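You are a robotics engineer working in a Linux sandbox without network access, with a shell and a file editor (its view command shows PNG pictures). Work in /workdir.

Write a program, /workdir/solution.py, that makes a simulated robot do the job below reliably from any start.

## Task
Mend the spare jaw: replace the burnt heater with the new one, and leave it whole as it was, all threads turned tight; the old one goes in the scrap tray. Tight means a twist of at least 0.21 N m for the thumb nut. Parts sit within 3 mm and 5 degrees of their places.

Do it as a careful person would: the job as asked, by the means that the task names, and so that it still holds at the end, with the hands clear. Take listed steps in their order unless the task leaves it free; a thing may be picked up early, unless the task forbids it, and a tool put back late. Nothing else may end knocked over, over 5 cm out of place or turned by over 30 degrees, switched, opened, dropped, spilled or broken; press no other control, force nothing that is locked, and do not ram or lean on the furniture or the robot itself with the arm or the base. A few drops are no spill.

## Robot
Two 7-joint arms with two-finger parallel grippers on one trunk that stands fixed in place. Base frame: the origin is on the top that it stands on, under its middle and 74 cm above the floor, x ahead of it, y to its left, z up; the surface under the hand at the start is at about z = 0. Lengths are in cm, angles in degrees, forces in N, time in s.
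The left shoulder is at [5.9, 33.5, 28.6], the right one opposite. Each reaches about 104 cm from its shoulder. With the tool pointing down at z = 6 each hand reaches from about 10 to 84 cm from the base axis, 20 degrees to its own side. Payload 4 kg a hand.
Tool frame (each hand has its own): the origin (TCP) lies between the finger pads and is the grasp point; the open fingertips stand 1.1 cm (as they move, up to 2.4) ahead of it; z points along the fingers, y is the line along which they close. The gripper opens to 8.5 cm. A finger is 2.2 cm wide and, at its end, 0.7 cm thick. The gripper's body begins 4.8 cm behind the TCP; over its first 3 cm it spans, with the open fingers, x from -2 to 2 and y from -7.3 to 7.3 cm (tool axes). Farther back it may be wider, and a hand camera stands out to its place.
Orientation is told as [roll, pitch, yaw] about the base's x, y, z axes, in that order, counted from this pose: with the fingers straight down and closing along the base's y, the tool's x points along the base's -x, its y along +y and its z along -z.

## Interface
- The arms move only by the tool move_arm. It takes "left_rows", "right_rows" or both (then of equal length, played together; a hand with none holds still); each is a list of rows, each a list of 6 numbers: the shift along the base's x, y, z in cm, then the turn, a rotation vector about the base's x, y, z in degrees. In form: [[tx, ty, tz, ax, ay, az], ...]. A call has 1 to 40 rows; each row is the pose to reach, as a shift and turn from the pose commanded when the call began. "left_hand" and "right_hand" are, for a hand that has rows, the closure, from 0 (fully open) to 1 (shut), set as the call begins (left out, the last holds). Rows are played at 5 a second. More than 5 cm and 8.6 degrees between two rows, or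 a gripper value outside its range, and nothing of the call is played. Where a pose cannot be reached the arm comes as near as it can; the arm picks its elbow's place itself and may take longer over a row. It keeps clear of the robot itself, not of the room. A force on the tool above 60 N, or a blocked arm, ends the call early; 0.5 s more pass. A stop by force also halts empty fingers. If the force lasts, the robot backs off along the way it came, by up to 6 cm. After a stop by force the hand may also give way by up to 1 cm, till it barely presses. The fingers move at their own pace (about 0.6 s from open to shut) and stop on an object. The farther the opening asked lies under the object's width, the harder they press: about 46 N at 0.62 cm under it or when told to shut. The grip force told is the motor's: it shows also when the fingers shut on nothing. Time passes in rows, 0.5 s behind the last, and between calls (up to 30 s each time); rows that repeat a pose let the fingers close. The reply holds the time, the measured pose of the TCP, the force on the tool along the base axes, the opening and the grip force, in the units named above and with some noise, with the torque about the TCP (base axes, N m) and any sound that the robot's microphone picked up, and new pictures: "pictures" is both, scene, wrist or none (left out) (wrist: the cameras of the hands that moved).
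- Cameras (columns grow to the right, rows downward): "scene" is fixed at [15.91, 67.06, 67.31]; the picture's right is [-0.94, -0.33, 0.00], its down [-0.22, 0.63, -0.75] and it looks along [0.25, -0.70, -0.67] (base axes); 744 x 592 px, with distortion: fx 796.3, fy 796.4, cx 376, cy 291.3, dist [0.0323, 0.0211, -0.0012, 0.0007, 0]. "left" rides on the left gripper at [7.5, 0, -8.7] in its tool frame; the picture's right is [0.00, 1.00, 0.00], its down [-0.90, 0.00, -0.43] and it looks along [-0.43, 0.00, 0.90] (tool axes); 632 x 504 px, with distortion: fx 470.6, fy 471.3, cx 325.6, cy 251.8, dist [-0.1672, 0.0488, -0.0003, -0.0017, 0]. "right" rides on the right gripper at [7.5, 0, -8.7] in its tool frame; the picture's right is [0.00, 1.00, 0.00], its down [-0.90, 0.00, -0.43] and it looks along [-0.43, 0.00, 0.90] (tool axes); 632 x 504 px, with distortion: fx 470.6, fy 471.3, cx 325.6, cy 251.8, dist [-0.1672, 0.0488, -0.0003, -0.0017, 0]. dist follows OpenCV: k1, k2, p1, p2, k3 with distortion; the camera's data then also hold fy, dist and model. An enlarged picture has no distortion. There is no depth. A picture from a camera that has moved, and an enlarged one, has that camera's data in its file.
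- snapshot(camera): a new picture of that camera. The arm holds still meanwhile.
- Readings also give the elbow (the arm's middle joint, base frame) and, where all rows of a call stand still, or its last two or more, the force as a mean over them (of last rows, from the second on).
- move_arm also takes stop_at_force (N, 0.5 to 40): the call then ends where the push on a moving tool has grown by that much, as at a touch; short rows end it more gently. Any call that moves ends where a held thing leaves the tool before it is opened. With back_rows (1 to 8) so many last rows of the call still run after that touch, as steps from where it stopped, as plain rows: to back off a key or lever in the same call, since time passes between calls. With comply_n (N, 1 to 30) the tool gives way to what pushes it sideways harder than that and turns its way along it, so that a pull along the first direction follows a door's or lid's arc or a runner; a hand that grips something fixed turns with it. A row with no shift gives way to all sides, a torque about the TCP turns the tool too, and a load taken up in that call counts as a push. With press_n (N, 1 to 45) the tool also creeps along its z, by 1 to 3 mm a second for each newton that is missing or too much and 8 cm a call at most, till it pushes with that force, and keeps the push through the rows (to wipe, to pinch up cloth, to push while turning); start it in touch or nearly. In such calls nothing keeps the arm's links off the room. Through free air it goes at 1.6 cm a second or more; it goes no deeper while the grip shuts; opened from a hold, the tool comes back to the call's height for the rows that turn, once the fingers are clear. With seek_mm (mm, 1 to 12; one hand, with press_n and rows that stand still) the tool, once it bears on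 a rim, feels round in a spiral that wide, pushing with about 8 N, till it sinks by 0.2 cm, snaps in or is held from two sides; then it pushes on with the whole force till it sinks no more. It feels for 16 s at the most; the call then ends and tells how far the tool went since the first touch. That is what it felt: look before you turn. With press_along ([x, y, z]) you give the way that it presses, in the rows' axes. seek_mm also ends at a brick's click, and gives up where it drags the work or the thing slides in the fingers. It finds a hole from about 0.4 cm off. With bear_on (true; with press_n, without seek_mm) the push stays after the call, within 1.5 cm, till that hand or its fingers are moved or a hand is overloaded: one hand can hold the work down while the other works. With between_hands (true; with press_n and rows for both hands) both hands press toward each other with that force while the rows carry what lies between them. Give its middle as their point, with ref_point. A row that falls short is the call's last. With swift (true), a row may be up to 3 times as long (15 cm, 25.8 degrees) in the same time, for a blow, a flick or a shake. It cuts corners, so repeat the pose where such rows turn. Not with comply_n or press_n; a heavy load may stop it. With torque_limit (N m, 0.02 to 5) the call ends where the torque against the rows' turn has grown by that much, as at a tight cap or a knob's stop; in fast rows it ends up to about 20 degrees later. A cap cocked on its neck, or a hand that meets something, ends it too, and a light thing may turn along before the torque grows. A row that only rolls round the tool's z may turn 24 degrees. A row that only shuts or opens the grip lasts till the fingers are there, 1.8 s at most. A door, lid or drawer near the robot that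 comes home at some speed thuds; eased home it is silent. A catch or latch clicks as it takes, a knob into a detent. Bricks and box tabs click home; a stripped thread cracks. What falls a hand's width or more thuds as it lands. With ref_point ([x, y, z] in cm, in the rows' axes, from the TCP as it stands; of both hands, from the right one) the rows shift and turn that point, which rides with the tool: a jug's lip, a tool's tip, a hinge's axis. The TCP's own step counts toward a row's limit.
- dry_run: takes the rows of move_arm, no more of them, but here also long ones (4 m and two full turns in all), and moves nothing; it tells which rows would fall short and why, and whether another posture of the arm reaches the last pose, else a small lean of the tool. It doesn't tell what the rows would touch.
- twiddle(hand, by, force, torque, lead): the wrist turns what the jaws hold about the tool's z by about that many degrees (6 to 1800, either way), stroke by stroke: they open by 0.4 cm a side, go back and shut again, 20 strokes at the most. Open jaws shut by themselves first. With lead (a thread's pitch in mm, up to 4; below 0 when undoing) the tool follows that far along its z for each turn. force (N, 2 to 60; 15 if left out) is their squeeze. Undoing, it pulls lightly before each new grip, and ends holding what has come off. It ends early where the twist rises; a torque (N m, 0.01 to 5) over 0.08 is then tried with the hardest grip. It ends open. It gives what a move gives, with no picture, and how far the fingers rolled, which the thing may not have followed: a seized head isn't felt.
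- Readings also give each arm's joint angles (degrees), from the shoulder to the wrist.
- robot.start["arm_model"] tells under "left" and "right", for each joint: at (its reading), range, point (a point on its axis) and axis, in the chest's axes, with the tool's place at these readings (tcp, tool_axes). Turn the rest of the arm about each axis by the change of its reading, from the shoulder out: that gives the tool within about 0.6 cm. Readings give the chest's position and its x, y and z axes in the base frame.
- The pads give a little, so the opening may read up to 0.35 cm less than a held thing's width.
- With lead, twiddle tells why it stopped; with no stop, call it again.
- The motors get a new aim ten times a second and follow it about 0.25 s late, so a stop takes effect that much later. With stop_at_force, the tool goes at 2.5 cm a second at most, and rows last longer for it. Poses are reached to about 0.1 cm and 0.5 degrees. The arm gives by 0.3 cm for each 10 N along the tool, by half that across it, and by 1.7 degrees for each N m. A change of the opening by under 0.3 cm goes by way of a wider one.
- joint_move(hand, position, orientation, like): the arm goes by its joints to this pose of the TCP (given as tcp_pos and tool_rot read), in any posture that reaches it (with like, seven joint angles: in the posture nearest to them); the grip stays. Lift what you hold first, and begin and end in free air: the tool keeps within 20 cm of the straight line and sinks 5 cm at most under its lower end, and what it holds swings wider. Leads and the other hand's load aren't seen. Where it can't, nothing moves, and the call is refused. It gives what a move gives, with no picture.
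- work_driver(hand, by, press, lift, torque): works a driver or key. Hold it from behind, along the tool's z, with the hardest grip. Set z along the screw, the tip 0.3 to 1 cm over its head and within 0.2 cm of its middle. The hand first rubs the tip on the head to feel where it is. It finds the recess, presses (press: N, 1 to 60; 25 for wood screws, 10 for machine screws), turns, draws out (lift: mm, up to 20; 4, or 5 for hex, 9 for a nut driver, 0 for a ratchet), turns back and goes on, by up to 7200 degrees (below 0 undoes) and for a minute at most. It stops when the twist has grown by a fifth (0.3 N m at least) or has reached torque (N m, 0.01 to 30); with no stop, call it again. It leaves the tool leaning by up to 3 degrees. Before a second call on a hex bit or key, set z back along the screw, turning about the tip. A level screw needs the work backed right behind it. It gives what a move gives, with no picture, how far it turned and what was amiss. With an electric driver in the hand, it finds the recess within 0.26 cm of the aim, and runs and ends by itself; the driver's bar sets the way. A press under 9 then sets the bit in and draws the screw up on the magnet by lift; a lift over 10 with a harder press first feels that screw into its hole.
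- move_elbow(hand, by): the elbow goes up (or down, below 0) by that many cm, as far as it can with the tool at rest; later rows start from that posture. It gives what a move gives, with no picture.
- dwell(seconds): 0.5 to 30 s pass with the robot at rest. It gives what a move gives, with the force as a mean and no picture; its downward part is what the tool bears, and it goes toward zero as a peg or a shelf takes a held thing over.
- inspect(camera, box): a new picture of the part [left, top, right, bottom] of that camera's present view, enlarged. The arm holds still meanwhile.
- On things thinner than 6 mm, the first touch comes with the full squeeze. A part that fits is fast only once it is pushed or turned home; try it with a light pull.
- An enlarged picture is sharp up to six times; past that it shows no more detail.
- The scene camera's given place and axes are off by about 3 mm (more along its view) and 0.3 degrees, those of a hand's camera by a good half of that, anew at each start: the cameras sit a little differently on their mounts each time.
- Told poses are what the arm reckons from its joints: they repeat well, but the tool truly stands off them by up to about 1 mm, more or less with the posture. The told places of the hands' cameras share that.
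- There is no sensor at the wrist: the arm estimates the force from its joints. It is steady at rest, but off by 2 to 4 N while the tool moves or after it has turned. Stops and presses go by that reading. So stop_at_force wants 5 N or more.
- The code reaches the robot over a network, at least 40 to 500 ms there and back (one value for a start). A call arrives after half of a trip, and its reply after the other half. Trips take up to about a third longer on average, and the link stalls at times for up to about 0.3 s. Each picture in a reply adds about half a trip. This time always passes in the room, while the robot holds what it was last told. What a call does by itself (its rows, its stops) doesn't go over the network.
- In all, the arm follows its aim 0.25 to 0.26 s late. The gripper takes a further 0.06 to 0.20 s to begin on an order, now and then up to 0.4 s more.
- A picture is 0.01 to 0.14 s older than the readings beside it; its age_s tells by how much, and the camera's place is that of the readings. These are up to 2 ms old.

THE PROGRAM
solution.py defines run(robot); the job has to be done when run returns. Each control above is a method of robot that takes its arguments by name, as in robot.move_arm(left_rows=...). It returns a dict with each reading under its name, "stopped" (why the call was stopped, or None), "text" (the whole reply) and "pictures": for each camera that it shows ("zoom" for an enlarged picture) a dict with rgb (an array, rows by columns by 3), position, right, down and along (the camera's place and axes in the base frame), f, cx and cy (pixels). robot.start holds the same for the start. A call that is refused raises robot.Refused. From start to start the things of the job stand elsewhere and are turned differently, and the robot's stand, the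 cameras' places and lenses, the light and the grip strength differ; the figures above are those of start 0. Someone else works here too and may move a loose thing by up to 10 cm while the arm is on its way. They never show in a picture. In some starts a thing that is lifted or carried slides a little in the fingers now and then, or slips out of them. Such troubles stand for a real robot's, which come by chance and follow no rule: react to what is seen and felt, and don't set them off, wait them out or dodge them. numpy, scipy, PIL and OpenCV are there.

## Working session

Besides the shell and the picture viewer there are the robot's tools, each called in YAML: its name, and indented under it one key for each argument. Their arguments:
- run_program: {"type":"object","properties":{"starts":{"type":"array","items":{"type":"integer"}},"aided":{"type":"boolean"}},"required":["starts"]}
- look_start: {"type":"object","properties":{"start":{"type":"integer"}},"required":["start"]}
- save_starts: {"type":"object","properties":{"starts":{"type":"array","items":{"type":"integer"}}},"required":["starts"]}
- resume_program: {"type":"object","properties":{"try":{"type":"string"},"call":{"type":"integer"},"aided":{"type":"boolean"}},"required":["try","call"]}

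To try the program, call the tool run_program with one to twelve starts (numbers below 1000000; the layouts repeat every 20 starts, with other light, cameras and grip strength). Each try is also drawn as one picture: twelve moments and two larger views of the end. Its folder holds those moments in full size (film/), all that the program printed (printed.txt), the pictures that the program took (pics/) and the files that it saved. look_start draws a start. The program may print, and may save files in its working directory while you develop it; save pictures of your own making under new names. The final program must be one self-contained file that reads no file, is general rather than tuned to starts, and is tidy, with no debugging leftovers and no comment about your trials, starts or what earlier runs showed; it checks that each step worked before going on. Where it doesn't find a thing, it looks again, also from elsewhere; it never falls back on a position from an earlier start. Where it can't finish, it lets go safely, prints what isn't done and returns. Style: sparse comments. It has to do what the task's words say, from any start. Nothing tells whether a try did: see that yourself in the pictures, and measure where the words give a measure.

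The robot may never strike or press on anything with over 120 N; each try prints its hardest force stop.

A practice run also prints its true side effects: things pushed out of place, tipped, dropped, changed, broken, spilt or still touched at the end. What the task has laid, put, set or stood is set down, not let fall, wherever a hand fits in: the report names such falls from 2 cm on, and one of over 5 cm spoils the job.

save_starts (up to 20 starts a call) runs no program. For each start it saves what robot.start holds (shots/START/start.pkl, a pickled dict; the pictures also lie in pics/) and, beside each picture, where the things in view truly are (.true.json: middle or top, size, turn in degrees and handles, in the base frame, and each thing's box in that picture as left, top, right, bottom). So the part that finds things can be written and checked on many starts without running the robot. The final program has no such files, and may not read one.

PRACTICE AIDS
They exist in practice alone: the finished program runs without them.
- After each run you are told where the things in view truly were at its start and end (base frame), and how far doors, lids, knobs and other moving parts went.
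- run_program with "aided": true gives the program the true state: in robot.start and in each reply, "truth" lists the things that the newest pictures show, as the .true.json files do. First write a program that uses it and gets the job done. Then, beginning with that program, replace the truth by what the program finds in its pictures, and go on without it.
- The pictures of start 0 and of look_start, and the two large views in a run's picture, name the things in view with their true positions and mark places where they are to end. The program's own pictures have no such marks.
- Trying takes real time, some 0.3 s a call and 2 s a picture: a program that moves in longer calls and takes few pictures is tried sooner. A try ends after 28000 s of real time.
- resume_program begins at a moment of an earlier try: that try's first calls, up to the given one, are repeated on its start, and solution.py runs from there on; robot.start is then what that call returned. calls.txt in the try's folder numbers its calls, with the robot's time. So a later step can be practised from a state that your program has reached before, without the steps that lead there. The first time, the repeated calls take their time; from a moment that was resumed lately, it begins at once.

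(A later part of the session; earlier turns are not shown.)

View /workdir/pics/m0.png

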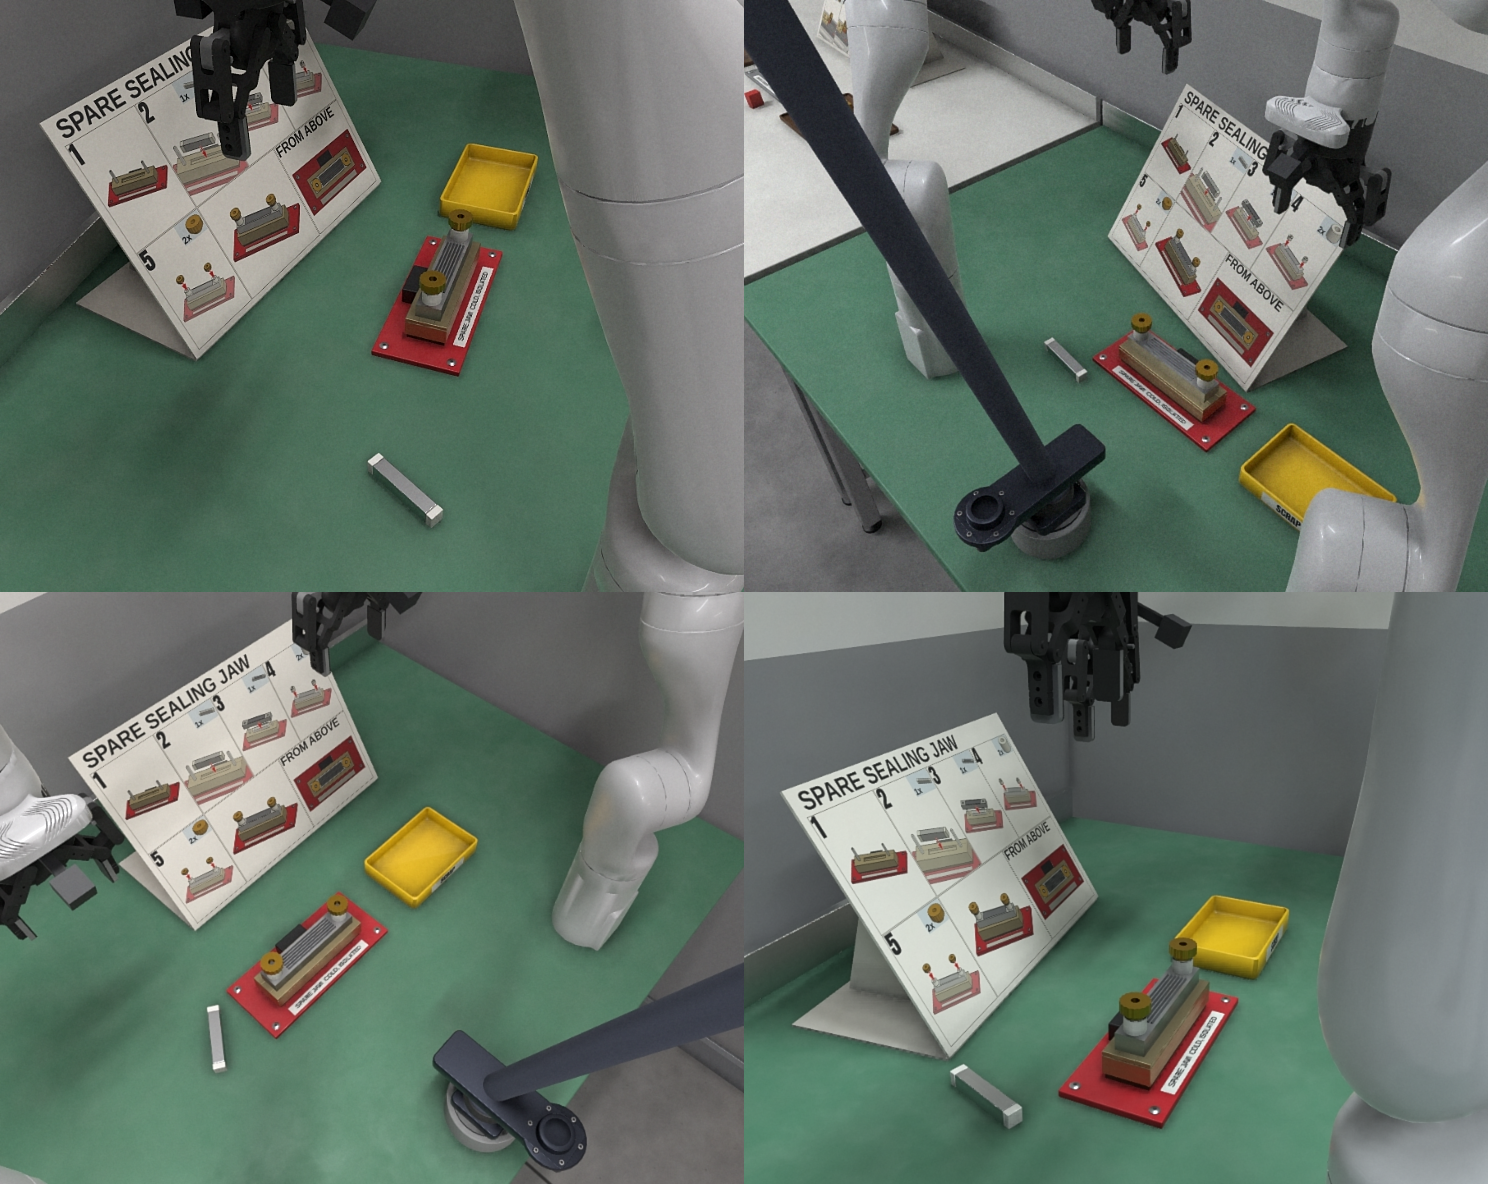

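View /workdir/pics/m1.png

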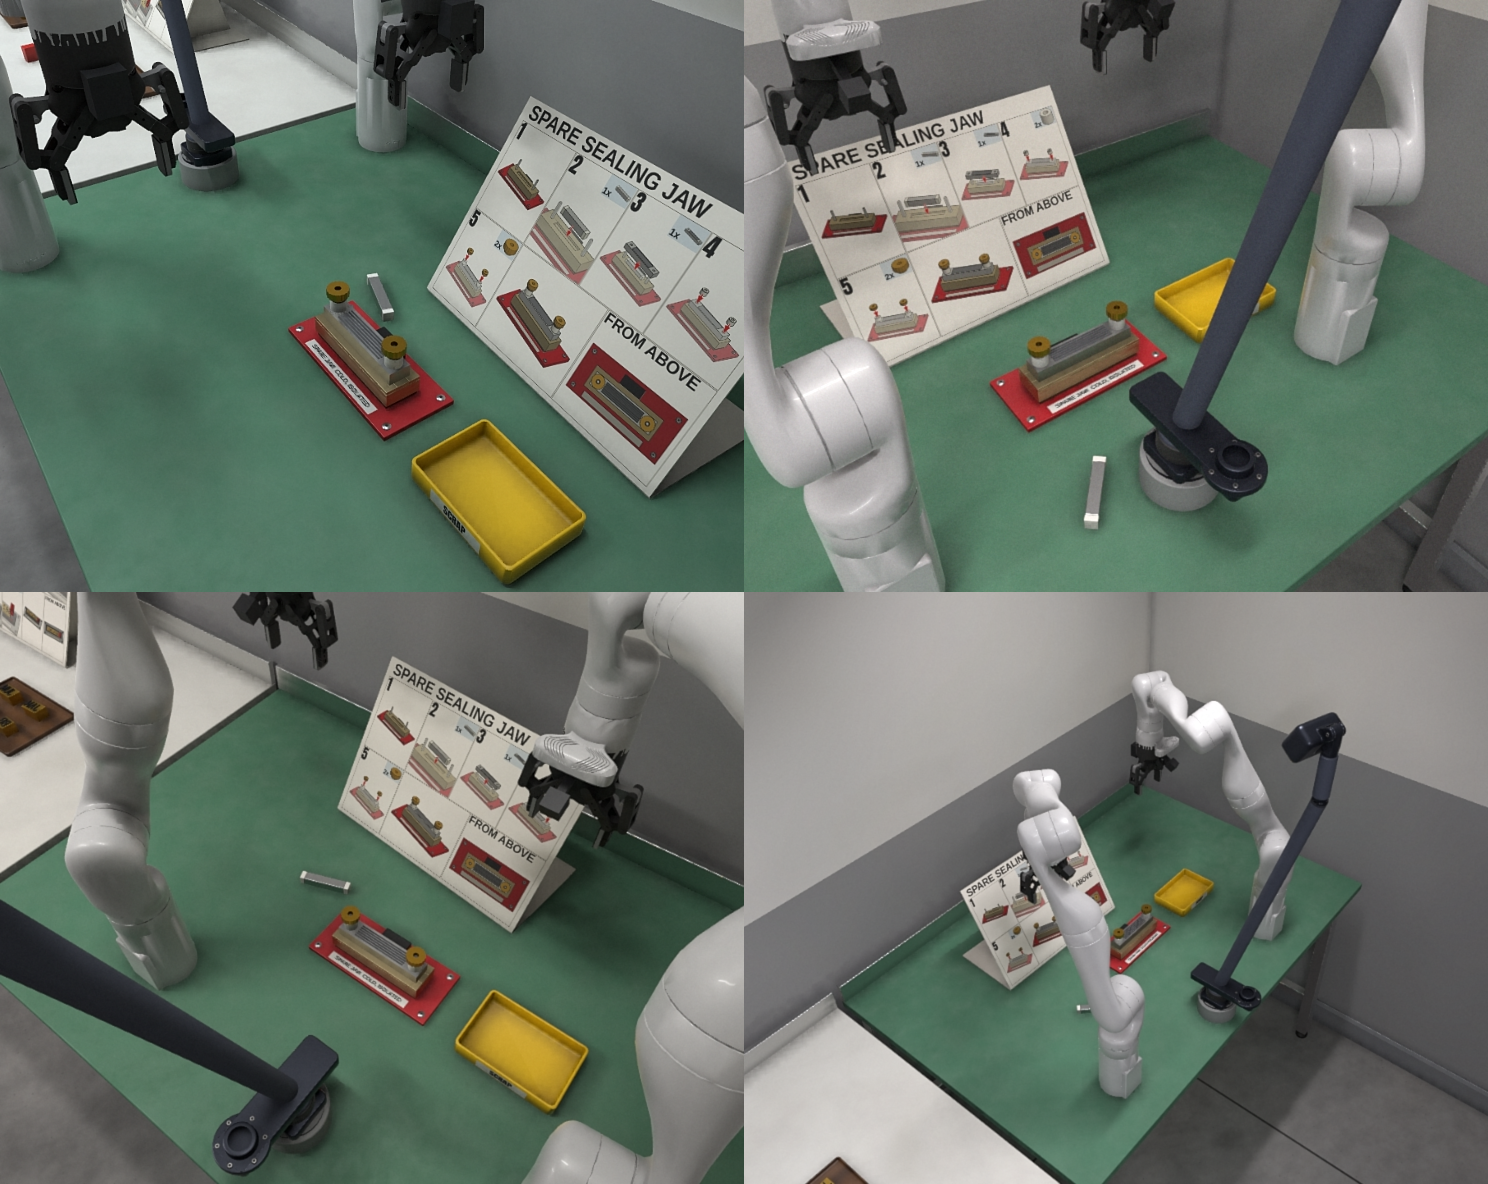

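View /workdir/pics/m2.png

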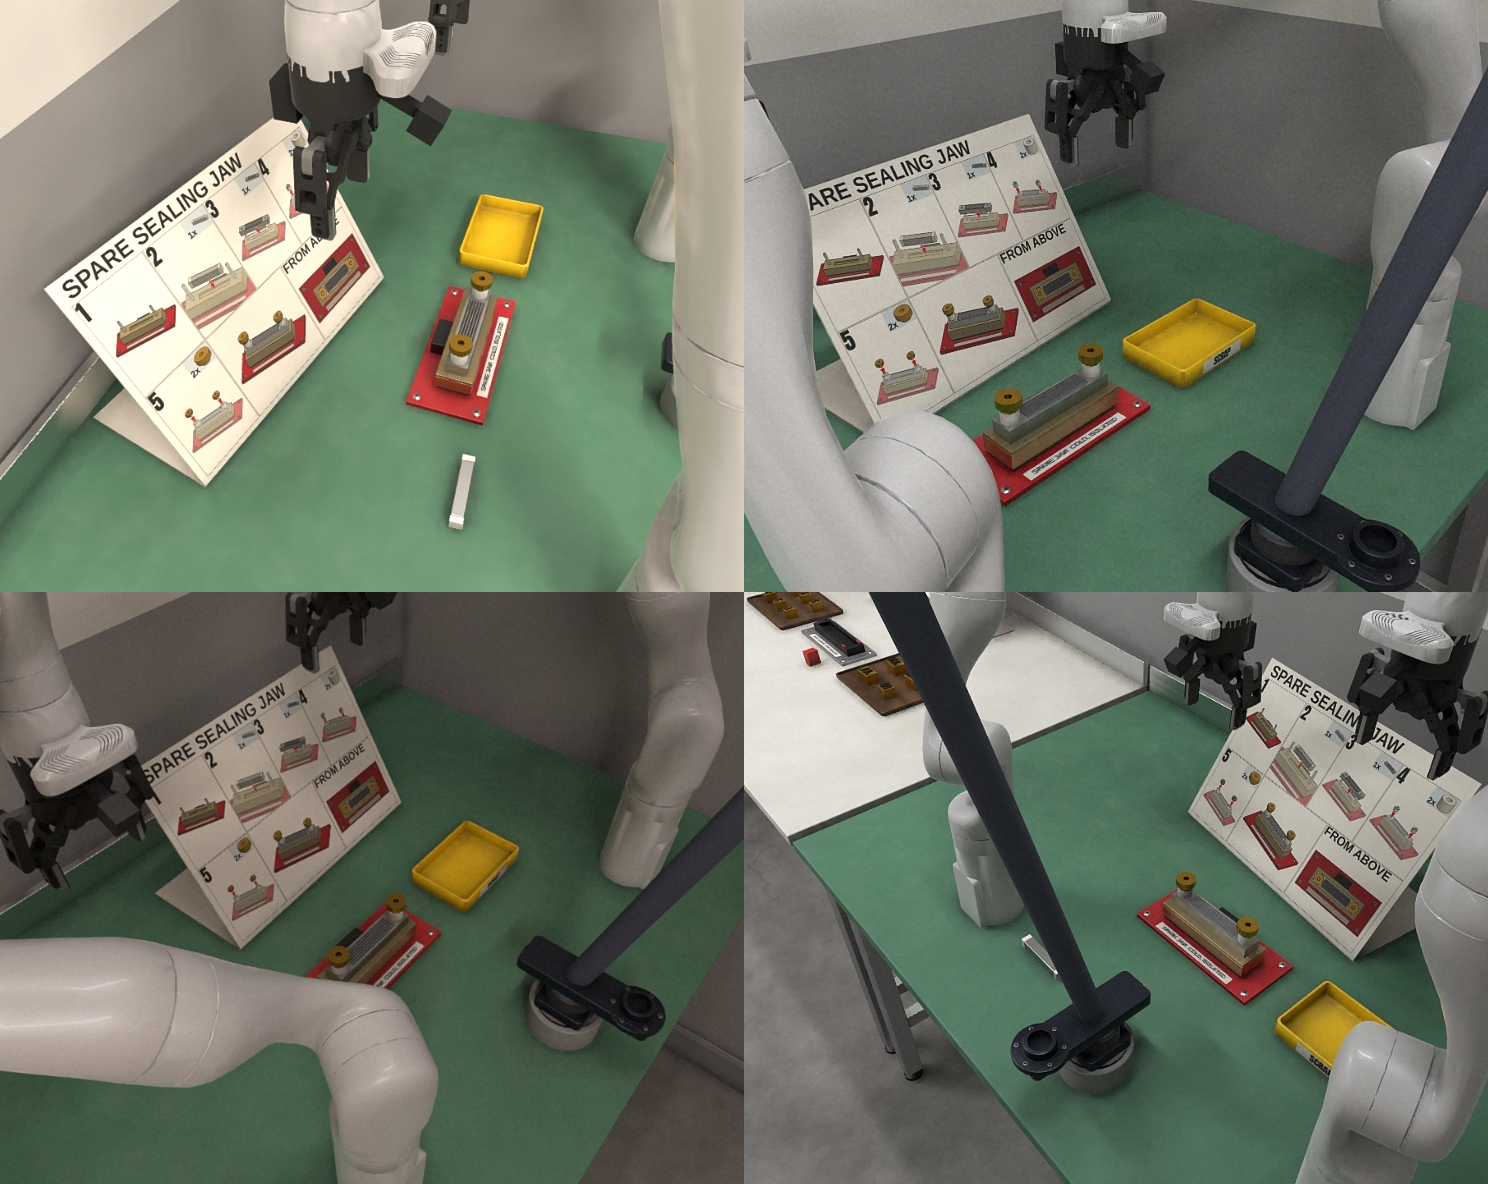

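View /workdir/pics/m3.png

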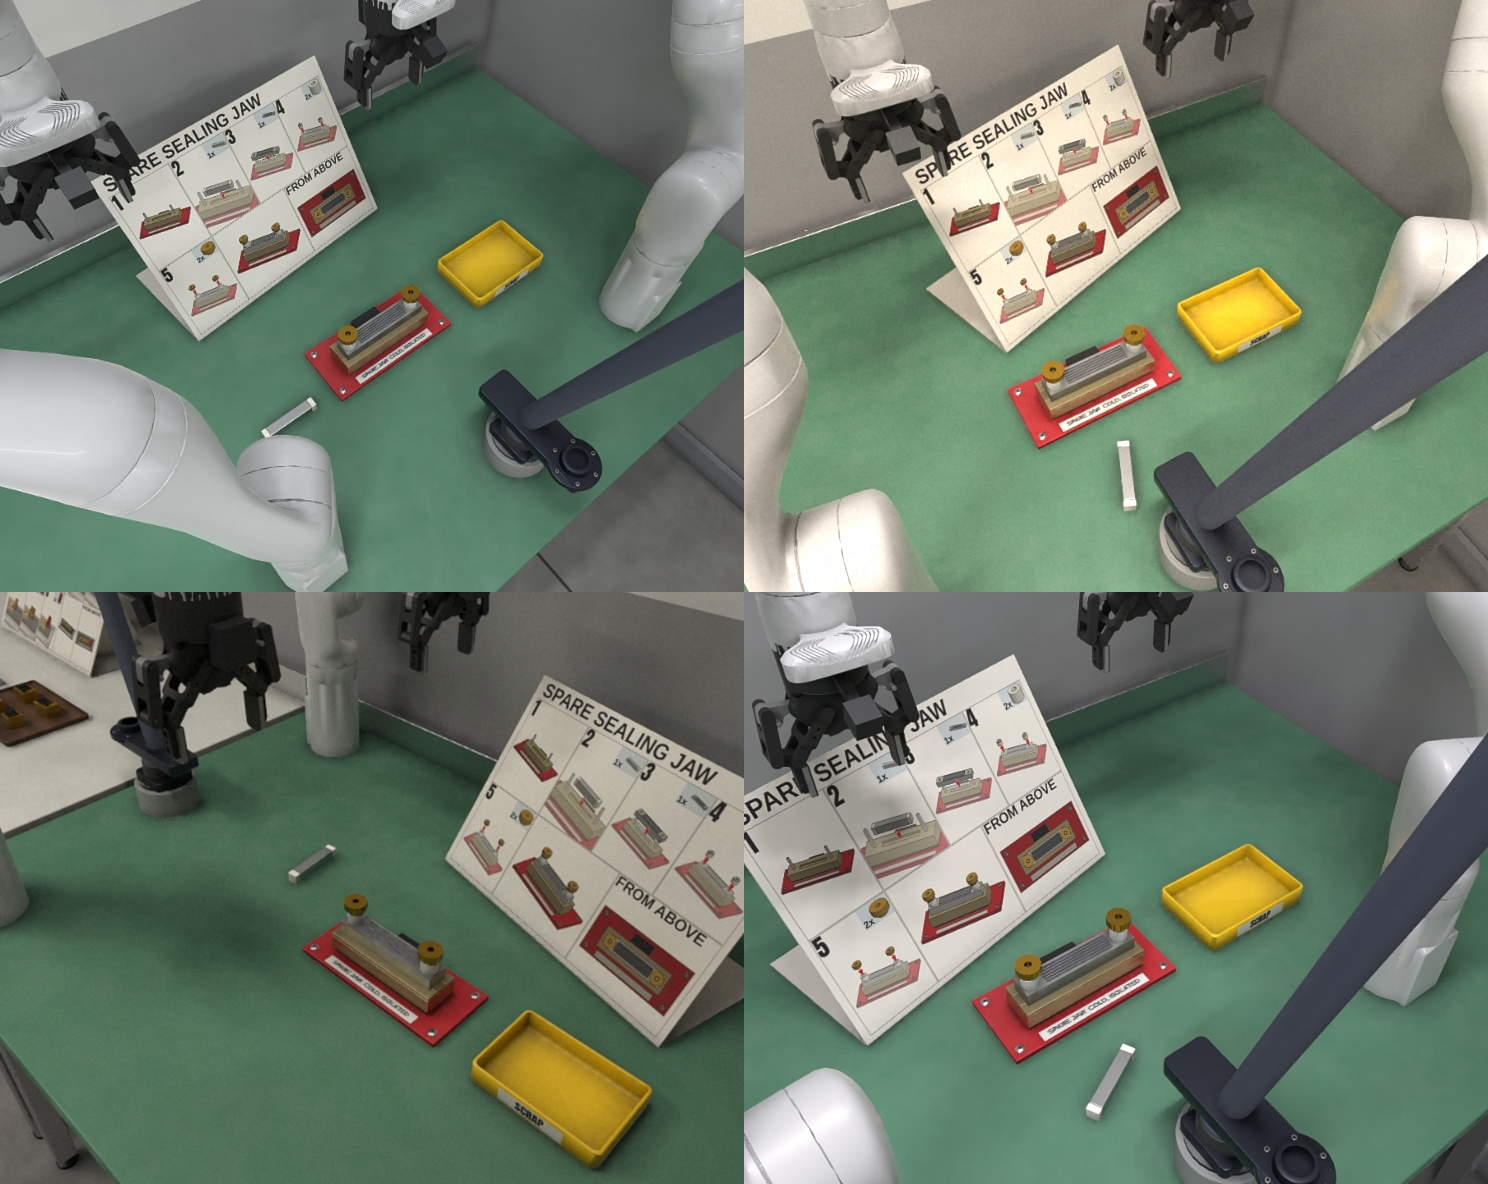

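View /workdir/pics/m4.png

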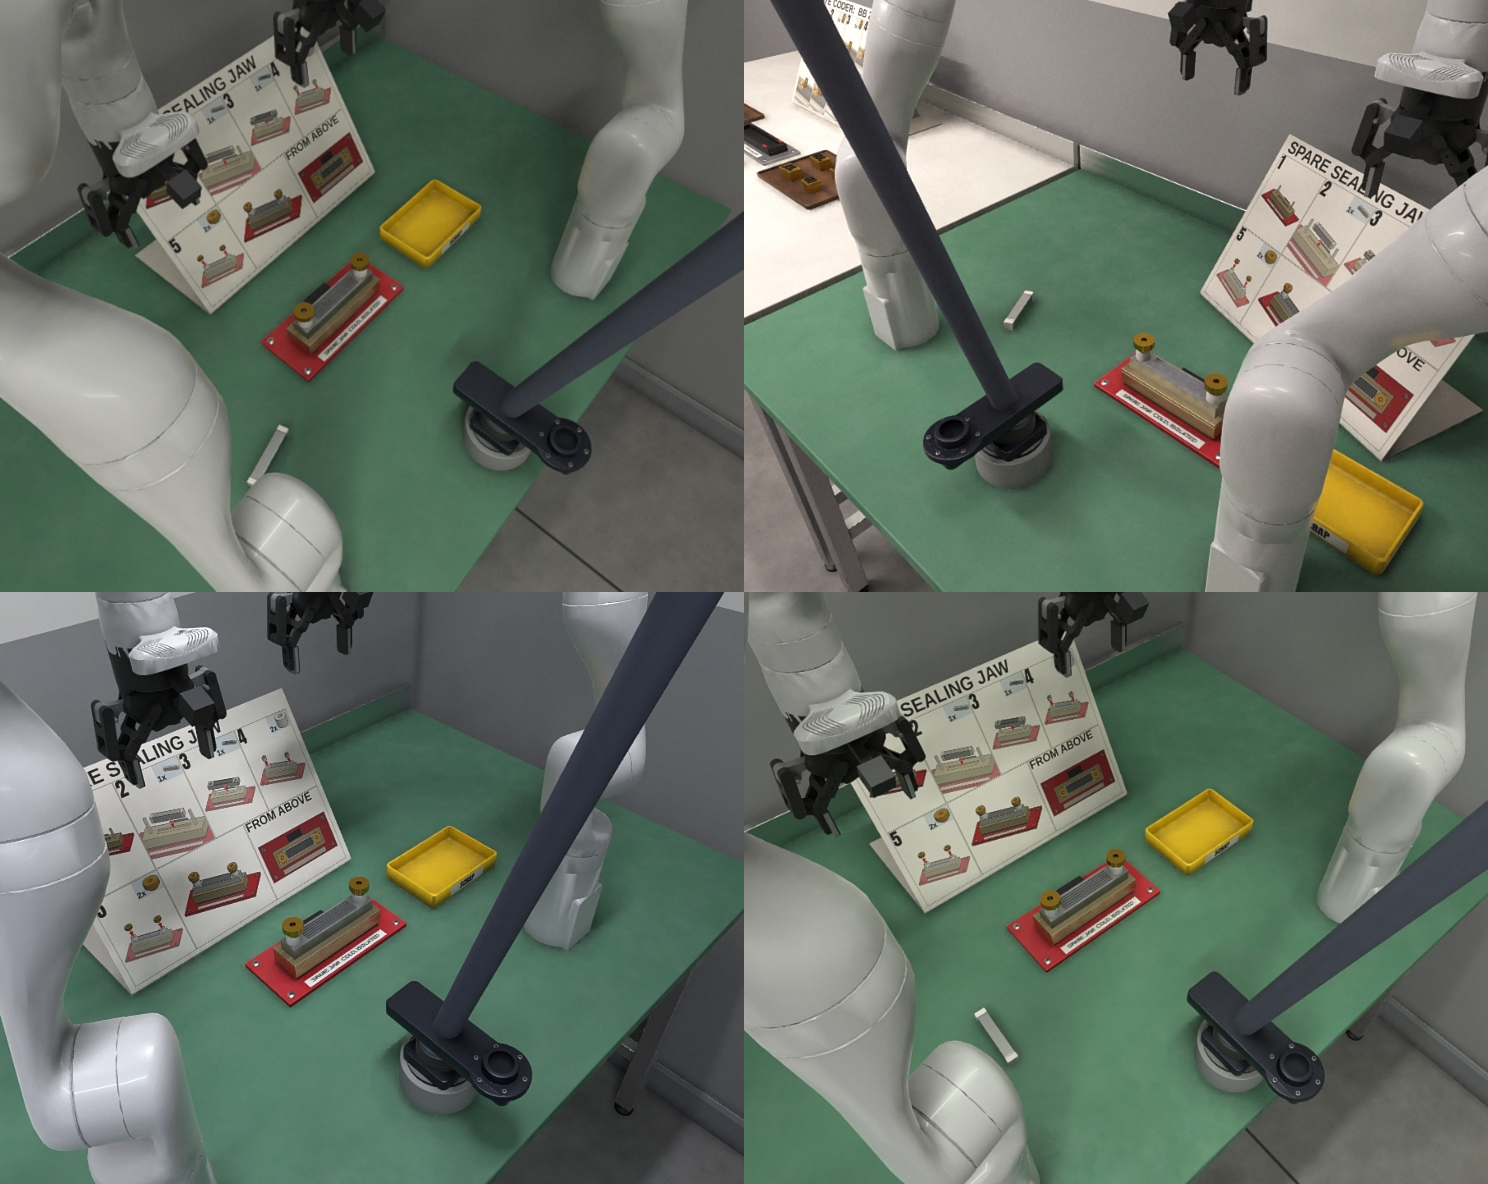

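```bash
mkdir -p /workdir/dev; cd /workdir; cat > dev/base.py <<'EOF'
import numpy as np, cv2
from scipy.spatial.transform import Rotation as Rot
DOWN = np.diag([-1.0, 1.0, -1.0])
def rz(a): return Rot.from_euler('z', a, degrees=True).as_matrix()
def pose(yaw=0, pitch=0): return rz(yaw) @ Rot.from_euler('y', pitch, degrees=True).as_matrix() @ DOWN
class Arm:
    def __init__(s, robot, side, st):
        s.r, s.side, s.st = robot, side, st
    def g(s, k): return s.st['last'][s.side + '_' + k]
    @property
    def p(s): return np.array(s.g('tcp_pos'), float)
    @property
    def R(s): return Rot.from_euler('xyz', s.g('tool_rot'), degrees=True).as_matrix() @ DOWN
    def rows(s, p, R=None, step=4.0, turn=8.0):
        d = np.asarray(p, float) - s.p
        v = np.zeros(3) if R is None else Rot.from_matrix(R @ s.R.T).as_rotvec(degrees=True)
        n = int(max(1, np.ceil(np.linalg.norm(d) / step), np.ceil(np.linalg.norm(v) / turn)))
        return [[float(x) for x in np.r_[d, v] * (i + 1) / n] for i in range(n)]
    def play(s, rows, hand=None, **kw):
        kw[s.side + '_rows'] = rows
        if hand is not None: kw[s.side + '_hand'] = hand
        r = s.r.move_arm(**kw); s.st['last'] = r
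        s.log(r)
        return r
    def log(s, r):
        print('t=%.1f' % r['time'], s.side, s.g('tcp_pos'), s.g('tool_rot'), 'F', s.g('wrist_force'), 'M', s.g('moment'), 'w', s.g('grip_width'), s.g('gripper_force'), 'stop:', r['stopped'])
        known = ('time:', 'left_', 'right_', 'chest ')
        for l in r['text'].split('\n'):
            if not l.startswith(known): print('     |', l[:400])
    def go(s, p, R=None, hand=None, step=4.0, **kw):
        return s.play(s.rows(p, R, step), hand, **kw)
    def grip(s, hand, n=1):
        return s.play([[0.0] * 6] * n, hand)
    def call(s, name, **kw):
        r = getattr(s.r, name)(**kw); s.st['last'] = r; s.log(r); return r
def arms(robot):
    st = {'last': robot.start}
    return Arm(robot, 'left', st), Arm(robot, 'right', st)
EOF
cat > dev/e1.py <<'EOF'
def run(robot):
    L, R = arms(robot)
    print(robot.start.get('truth'))
    R.go([35, -35, 35], pose(0))
    L.go([30, 10, 36], pose(0))
    L.go([30, -8, 28], pose(0, -35))
    r = robot.snapshot(camera='left')
    print(r['text'])
    r = robot.inspect(camera='left', box=[0, 0, 632, 400])
    print({k: (v.shape if k == 'rgb' else v) for k, v in r['pictures']['zoom'].items()})
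    L.go([31.5, -5, 22], pose(0))
    L.go([31.5, -5, 22], pose(0), pictures='both')
    L.go([31.5, -5, 16], pose(0), pictures='wrist')
    L.go([31.5, 1.2, 13], pose(0), pictures='wrist')
    r = robot.inspect(camera='left', box=[225, 150, 425, 350])
    print({k: (v.shape if k == 'rgb' else v) for k, v in r['pictures']['zoom'].items()})
    L.go([31.5, 1.2, 20], pose(0))
    L.go([27.7, 23.2, 10], pose(-28), pictures='wrist')
EOF
cat dev/base.py dev/e1.py > solution.py
```

```text
(no output)
```

run_program:
  starts: [0]
  aided: true

```text
start 0: the program ran to its end; ended at 16 s after 12 calls; force stops 0; side effects: none; picture: runs/002_start0/film.png
truly, at the start (base frame, cm): new heater middle [27.7, 23.2, 0.8], turned 152.0 degrees; crimp bar middle [31.5, -5.0, 5.0], turned -90.0 degrees; spacer sleeve middle [31.5, 1.2, 6.6], turned -90.0 degrees; spacer sleeve middle [31.5, -11.2, 6.6], turned -90.0 degrees; thumb nut middle [31.5, 1.2, 8.2], turned -90.0 degrees; thumb nut middle [31.5, -11.2, 8.2], turned -90.0 degrees; scrap top [31.5, -30.0, 0.5], turned -90.0 degrees; leaflet middle [60.8, -8.4, 13.3], turned -101.0 degrees; scrap tray middle [31.5, -30.0, 1.5], turned -90.0 degrees
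truly, at the end (base frame, cm): new heater middle [27.7, 23.2, 0.8], turned 152.0 degrees; crimp bar middle [31.5, -5.0, 5.0], turned -90.0 degrees; spacer sleeve middle [31.5, 1.2, 6.6], turned -90.0 degrees; spacer sleeve middle [31.5, -11.2, 6.6], turned -90.0 degrees; thumb nut middle [31.5, 1.2, 8.2], turned -90.0 degrees; thumb nut middle [31.5, -11.2, 8.2], turned -90.0 degrees; scrap top [31.5, -30.0, 0.5], turned -90.0 degrees; scrap tray middle [31.5, -30.0, 1.5], turned -90.0 degrees; leaflet middle [60.8, -8.4, 13.3], turned -101.0 degrees
': [31.5, -30.0, 0.5], 'size': [15.2, 10.2], 'yaw': -90.0}, {'name': 'leaflet', 'centre': [60.8, -8.4, 13.3], 'size': [42.0, 19.3, 26.5], 'yaw': -101.0, 'tilt': 0, 'foot_top_z': [0.0, 26.5]}, {'name': 'scrap tray', 'centre': [31.5, -30.0, 1.5], 'size': [16.0, 11.0, 3.0], 'yaw': -90.0, 'tilt': 0, 'foot_top_z': [0.0, 3.0]}]
t=2.3 right [35.04, -35.02, 35.01] [0.1, -0.1, 0.0] F [1.6, -0.4, 0.4] M [-0.13, 0.21, -0.09] w 8.51 0.0 stop: None
     | right joints allow a turn about the tool's z of: [360.0, -60.0]
t=3.9 left [29.95, 9.99, 36.02] [0.1, -0.1, 0.0] F [0.1, 0.9, 0.6] M [-0.11, 0.06, -0.07] w 8.51 0.0 stop: None
     | left joints allow a turn about the tool's z of: [100.0, -310.0]
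t=5.8 left [30.01, -8.02, 28.01] [-0.1, -34.8, 0.2] F [1.1, -0.4, -2.1] M [0.11, 0.06, -0.07] w 8.51 0.1 stop: None
     | left joints allow a turn about the tool's z of: [120.0, -250.0]
taken
{'position': array([18.88, -7.96, 31.06]), 'right': array([ 0.0034,  1.    , -0.0062]), 'down': array([0.4933, 0.0038, 0.8699]), 'along': array([ 0.8699, -0.006 , -0.4933]), 'f': 417.3, 'cx': 324.7, 'cy': 259.9, 'age_s': 0.036, 'rgb': (504, 632, 3)}
t=8.3 left [31.45, -4.98, 22.0] [-0.2, -0.3, -0.5] F [1.4, 0.5, -1.0] M [-0.14, 0.12, -0.03] w 8.51 0.0 stop: None
     | left joints allow a turn about the tool's z of: [110.0, -360.0]
t=9.2 left [31.58, -4.97, 21.98] [0.2, 0.3, 0.1] F [0.5, -0.3, -0.3] M [0.05, 0.15, -0.09] w 8.51 0.1 stop: None
     | left joints allow a turn about the tool's z of: [110.0, -360.0]
t=10.5 left [31.51, -5.04, 16.03] [0.1, -0.2, 0.1] F [-0.5, 0.7, 0.5] M [-0.2, 0.01, -0.16] w 8.51 0.0 stop: None
     | left joints allow a turn about the tool's z of: [110.0, -360.0]
t=11.8 left [31.55, 1.26, 12.97] [-0.3, 0.1, 0.2] F [0.4, -0.4, 0.8] M [0.01, 0.01, -0.01] w 8.51 0.0 stop: None
     | left joints allow a turn about the tool's z of: [110.0, -360.0]
{'position': array([24.06,  1.26, 21.91]), 'right': array([-0.0017,  1.    , -0.0039]), 'down': array([0.9042, 0.0032, 0.4271]), 'along': array([ 0.4271, -0.0028, -0.9042]), 'f': 1169.7, 'cx': 317.0, 'cy': 256.5, 'age_s': 0.043, 'rgb': (504, 632, 3)}
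t=13.4 left [31.42, 1.19, 20.08] [0.0, 0.1, 0.1] F [0.1, -0.5, -0.3] M [0.09, 0.02, -0.15] w 8.51 0.1 stop: None
     | left joints allow a turn about the tool's z of: [110.0, -310.0]
t=15.6 left [27.71, 23.21, 9.92] [0.1, -0.2, -28.2] F [-0.5, -1.3, -1.4] M [0.08, -0.21, -0.03] w 8.51 0.1 stop: None
     | left joints allow a turn about the tool's z of: [100.0, -360.0]
```

```bash
cd /workdir; ls -R runs/002_start0 | head -60; cat runs/002_start0/calls.txt | cut -c1-200
```

```text
runs/002_start0:
calls.txt
film
film.png
pics
printed.txt
solution.py

runs/002_start0/film:
00_0s.png
01_0s.png
02_6s.png
03_6s.png
04_6s.png
05_9s.png
06_9s.png
07_16s.png
08_16s.png
09_16s.png
10_16s.png
11_16s.png

runs/002_start0/pics:
000_left.json
000_left.png
000_right.json
000_right.png
000_scene.json
000_scene.png
005_left.json
005_left.png
006_zoom.json
006_zoom.png
008_left.json
008_left.png
008_scene.json
008_scene.png
009_left.json
009_left.png
010_left.json
010_left.png
011_zoom.json
011_zoom.png
013_left.json
013_left.png
1 2.3 s move_arm
2 3.9 s move_arm
3 5.8 s move_arm
4 6.0 s snapshot
5 6.4 s inspect
6 8.3 s move_arm
7 9.2 s move_arm
8 10.5 s move_arm
9 11.8 s move_arm
10 12.2 s inspect
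11 13.4 s move_arm
12 15.6 s move_arm
```

```bash
cd /workdir; cat > dev/mont.py <<'EOF'
import sys
from PIL import Image
out, cols, scale = sys.argv[1], int(sys.argv[2]), float(sys.argv[3])
ims = [Image.open(f).convert('RGB') for f in sys.argv[4:]]
w = int(max(i.width for i in ims)*scale); h = int(max(i.height for i in ims)*scale)
m = Image.new('RGB', (w*cols, h*((len(ims)+cols-1)//cols)))
for k, i in enumerate(ims): m.paste(i.resize((int(i.width*scale), int(i.height*scale)), Image.LANCZOS), ((k%cols)*w, (k//cols)*h))
m.save(out)
EOF
cd runs/002_start0/pics; python3 ../../../dev/mont.py /workdir/pics/a.png 3 1 005_left.png 008_left.png 009_left.png 010_left.png 011_zoom.png 013_left.png
```

```text
(no output)
```

View /workdir/pics/a.png

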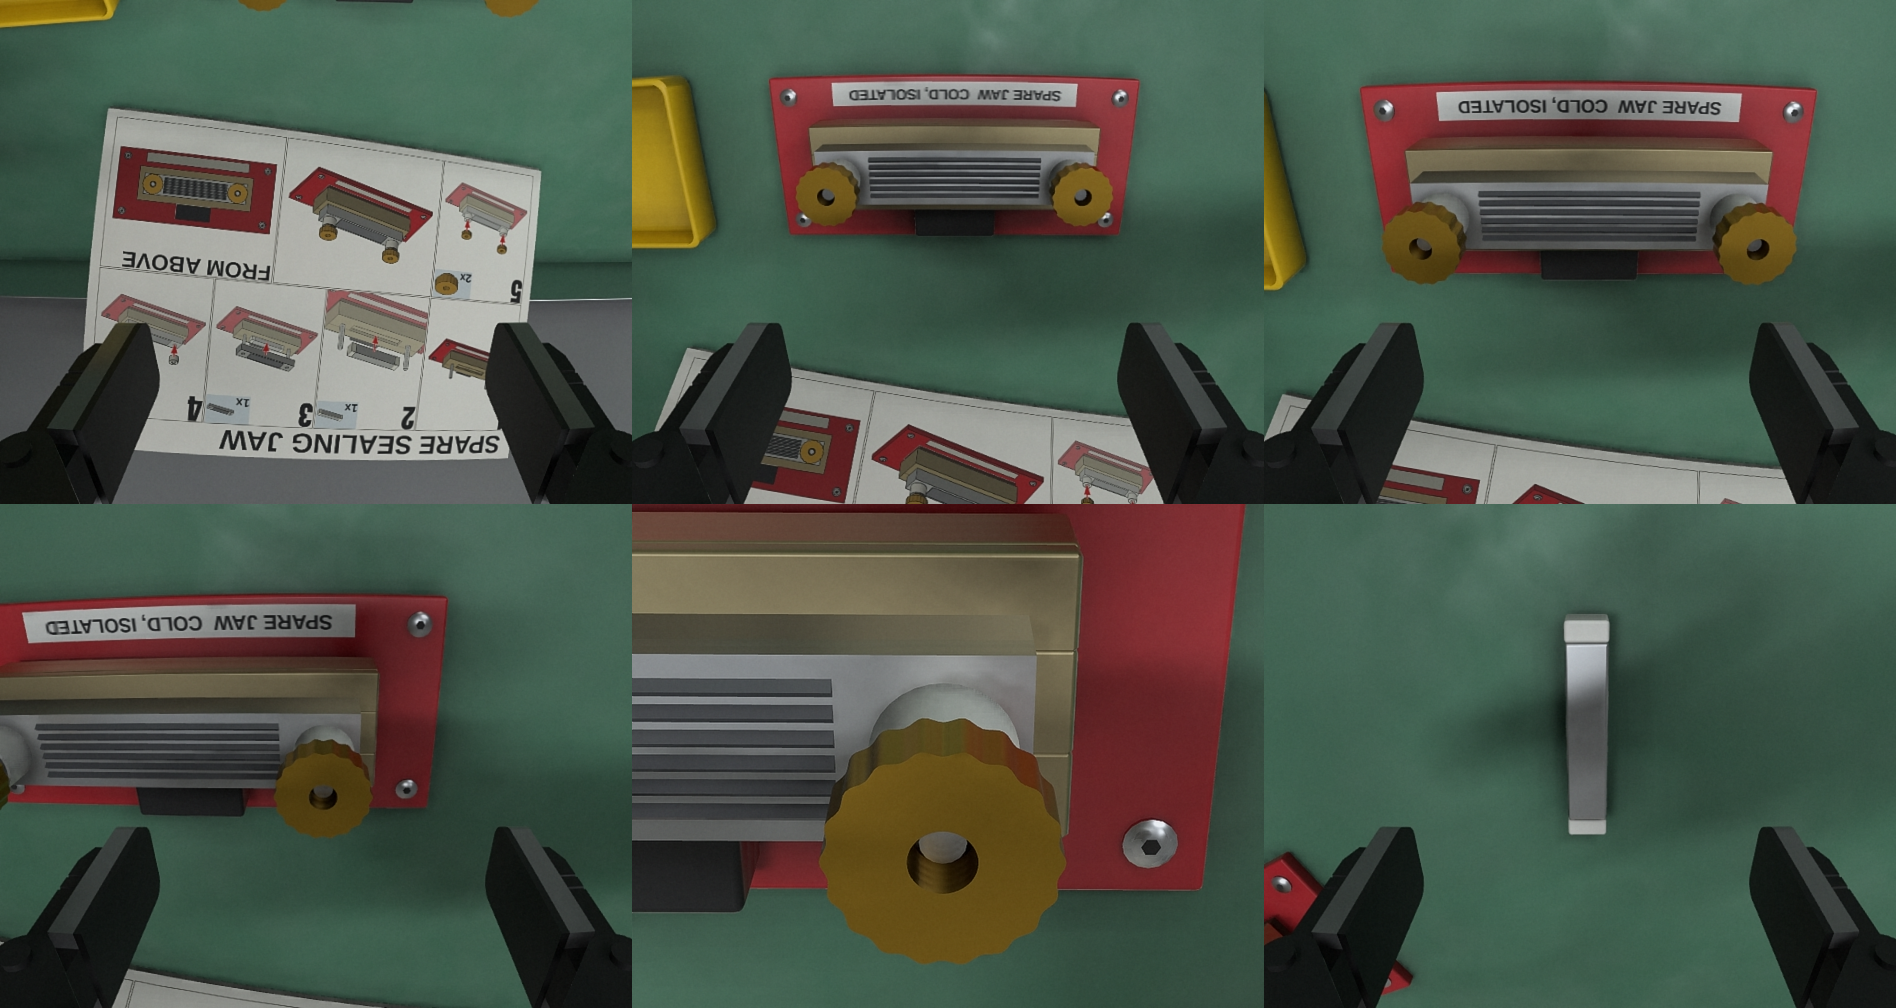

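```bash
cd /workdir; cat > dev/e2.py <<'EOF'
def run(robot):
    L, R = arms(robot)
    R.go([35, -35, 35], pose(0))
    L.go([30, 10, 36], pose(0))
    L.go([30, -8, 28], pose(0, -35))
    robot.inspect(camera='left', box=[315, 285, 440, 385])
    robot.inspect(camera='left', box=[205, 285, 330, 385])
    robot.inspect(camera='left', box=[110, 125, 280, 245])
    L.go([30, -4, 28], pose(0, -35))
    robot.inspect(camera='left', box=[375, 305, 500, 405])
    L.go([31.5, 1.2, 16], pose(0), hand=0.45)
    L.go([31.5, 1.2, 12], pose(0))
    L.go([31.5, 1.2, 9.0], pose(0), pictures='both')
    for i in range(4):
        r = L.call('twiddle', hand='left', by=-720, force=15, lead=-1.25, torque=1.0)
        robot.snapshot(camera='left')
        print([t for t in robot.snapshot(camera='scene')['truth'] if 'nut' in t['name']])
        if L.g('gripper_force') > 3: break
EOF
cat dev/base.py dev/e2.py > solution.py
```

```text
(no output)
```

run_program:
  starts: [0]
  aided: true

```text
start 0: the program ran to its end; ended at 284 s after 23 calls; force stops 0; side effects: none; picture: runs/003_start0/film.png
truly, at the start (base frame, cm): new heater middle [27.7, 23.2, 0.8], turned 152.0 degrees; crimp bar middle [31.5, -5.0, 5.0], turned -90.0 degrees; spacer sleeve middle [31.5, 1.2, 6.6], turned -90.0 degrees; spacer sleeve middle [31.5, -11.2, 6.6], turned -90.0 degrees; thumb nut middle [31.5, 1.2, 8.2], turned -90.0 degrees; thumb nut middle [31.5, -11.2, 8.2], turned -90.0 degrees; scrap top [31.5, -30.0, 0.5], turned -90.0 degrees; leaflet middle [60.8, -8.4, 13.3], turned -101.0 degrees; scrap tray middle [31.5, -30.0, 1.5], turned -90.0 degrees
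truly, at the end (base frame, cm): new heater middle [27.7, 23.2, 0.8], turned 152.0 degrees; crimp bar middle [31.5, -5.0, 5.0], turned -90.0 degrees; spacer sleeve middle [31.5, 1.2, 6.6], turned -90.0 degrees; spacer sleeve middle [31.5, -11.2, 6.6], turned -90.0 degrees; thumb nut middle [31.5, 1.2, 8.9], turned -98.0 degrees; thumb nut middle [31.5, -11.2, 8.2], turned -90.0 degrees; scrap top [31.5, -30.0, 0.5], turned -90.0 degrees; leaflet middle [60.8, -8.4, 13.3], turned -101.0 degrees; scrap tray middle [31.5, -30.0, 1.5], turned -90.0 degrees
w 8.51 0.1 stop: None
     | left joints allow a turn about the tool's z of: [120.0, -250.0]
t=7.8 left [30.0, -3.99, 27.99] [-0.7, -35.2, 0.2] F [-0.4, -1.2, -2.1] M [0.17, -0.39, 0.05] w 8.51 0.0 stop: None
     | left joints allow a turn about the tool's z of: [120.0, -250.0]
t=9.8 left [31.54, 1.15, 16.15] [0.1, 0.0, -0.1] F [-0.7, -1.1, 1.0] M [0.1, -0.1, -0.07] w 4.74 0.0 stop: None
     | left joints allow a turn about the tool's z of: [110.0, -360.0]
t=11.1 left [31.47, 1.23, 11.86] [0.2, 0.0, 0.0] F [0.5, 0.5, 1.4] M [-0.06, 0.07, 0.06] w 4.74 0.0 stop: None
     | left joints allow a turn about the tool's z of: [110.0, -360.0]
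t=12.0 left [31.48, 1.2, 8.98] [0.3, 0.0, 0.0] F [0.5, -0.4, 2.8] M [0.08, 0.0, 0.02] w 4.74 0.1 stop: None
     | left joints allow a turn about the tool's z of: [110.0, -360.0]
t=71.3 left [31.46, 1.21, 9.33] [-0.4, 0.0, -179.6] F [3.2, 0.2, 8.8] M [0.08, 0.35, 0.05] w 4.16 0.1 stop: None
     | fingers rolled: -720.0
     | strokes: 5
[{'name': 'thumb nut', 'centre': [31.5, 1.2, 8.4], 'size': [2.8, 2.8, 1.6], 'yaw': -90.0, 'tilt': 0, 'foot_top_z': [7.6, 9.2]}, {'name': 'thumb nut', 'centre': [31.5, -11.2, 8.2], 'size': [2.8, 2.8, 1.6], 'yaw': -90.0, 'tilt': 0, 'foot_top_z': [7.4, 9.0]}]
t=143.1 left [31.49, 1.18, 9.63] [-1.0, 0.2, -179.4] F [1.8, -1.7, 8.7] M [0.4, 0.04, -0.2] w 4.19 0.0 stop: None
     | fingers rolled: -720.0
     | strokes: 6
[{'name': 'thumb nut', 'centre': [31.5, 1.2, 8.7], 'size': [2.8, 2.8, 1.6], 'yaw': -90.0, 'tilt': 0, 'foot_top_z': [7.9, 9.5]}, {'name': 'thumb nut', 'centre': [31.5, -11.2, 8.2], 'size': [2.8, 2.8, 1.6], 'yaw': -90.0, 'tilt': 0, 'foot_top_z': [7.4, 9.0]}]
t=215.6 left [31.42, 1.22, 9.92] [-1.0, 0.1, -179.9] F [3.9, -0.6, 8.3] M [0.23, 0.44, -0.01] w 4.19 0.1 stop: None
     | fingers rolled: -720.0
     | strokes: 6
[{'name': 'thumb nut', 'centre': [31.5, 1.2, 8.9], 'size': [2.8, 2.8, 1.6], 'yaw': -90.0, 'tilt': 0, 'foot_top_z': [8.1, 9.7]}, {'name': 'thumb nut', 'centre': [31.5, -11.2, 8.2], 'size': [2.8, 2.8, 1.6], 'yaw': -90.0, 'tilt': 0, 'foot_top_z': [7.4, 9.0]}]
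t=283.4 left [31.52, 1.12, 10.14] [0.8, -0.1, -9.2] F [0.7, -0.2, 2.5] M [0.03, 0.1, 0.01] w 4.19 0.0 stop: None
     | fingers rolled: -531.0
     | strokes: 7
[{'name': 'thumb nut', 'centre': [31.5, 1.2, 8.9], 'size': [2.8, 2.8, 1.6], 'yaw': -98.0, 'tilt': 0, 'foot_top_z': [8.1, 9.7]}, {'name': 'thumb nut', 'centre': [31.5, -11.2, 8.2], 'size': [2.8, 2.8, 1.6], 'yaw': -90.0, 'tilt': 0, 'foot_top_z': [7.4, 9.0]}]
```

```bash
cd /workdir/runs/003_start0/pics; ls *.png; python3 ../../../dev/mont.py /workdir/pics/a.png 3 1 $(ls *zoom.png) $(ls *left.png | sed -n '2p;$p')
```

```text
000_left.png
000_right.png
000_scene.png
005_zoom.png
006_zoom.png
007_zoom.png
009_zoom.png
013_left.png
013_scene.png
016_left.png
017_scene.png
020_left.png
021_scene.png
024_left.png
025_scene.png
028_left.png
029_scene.png
```

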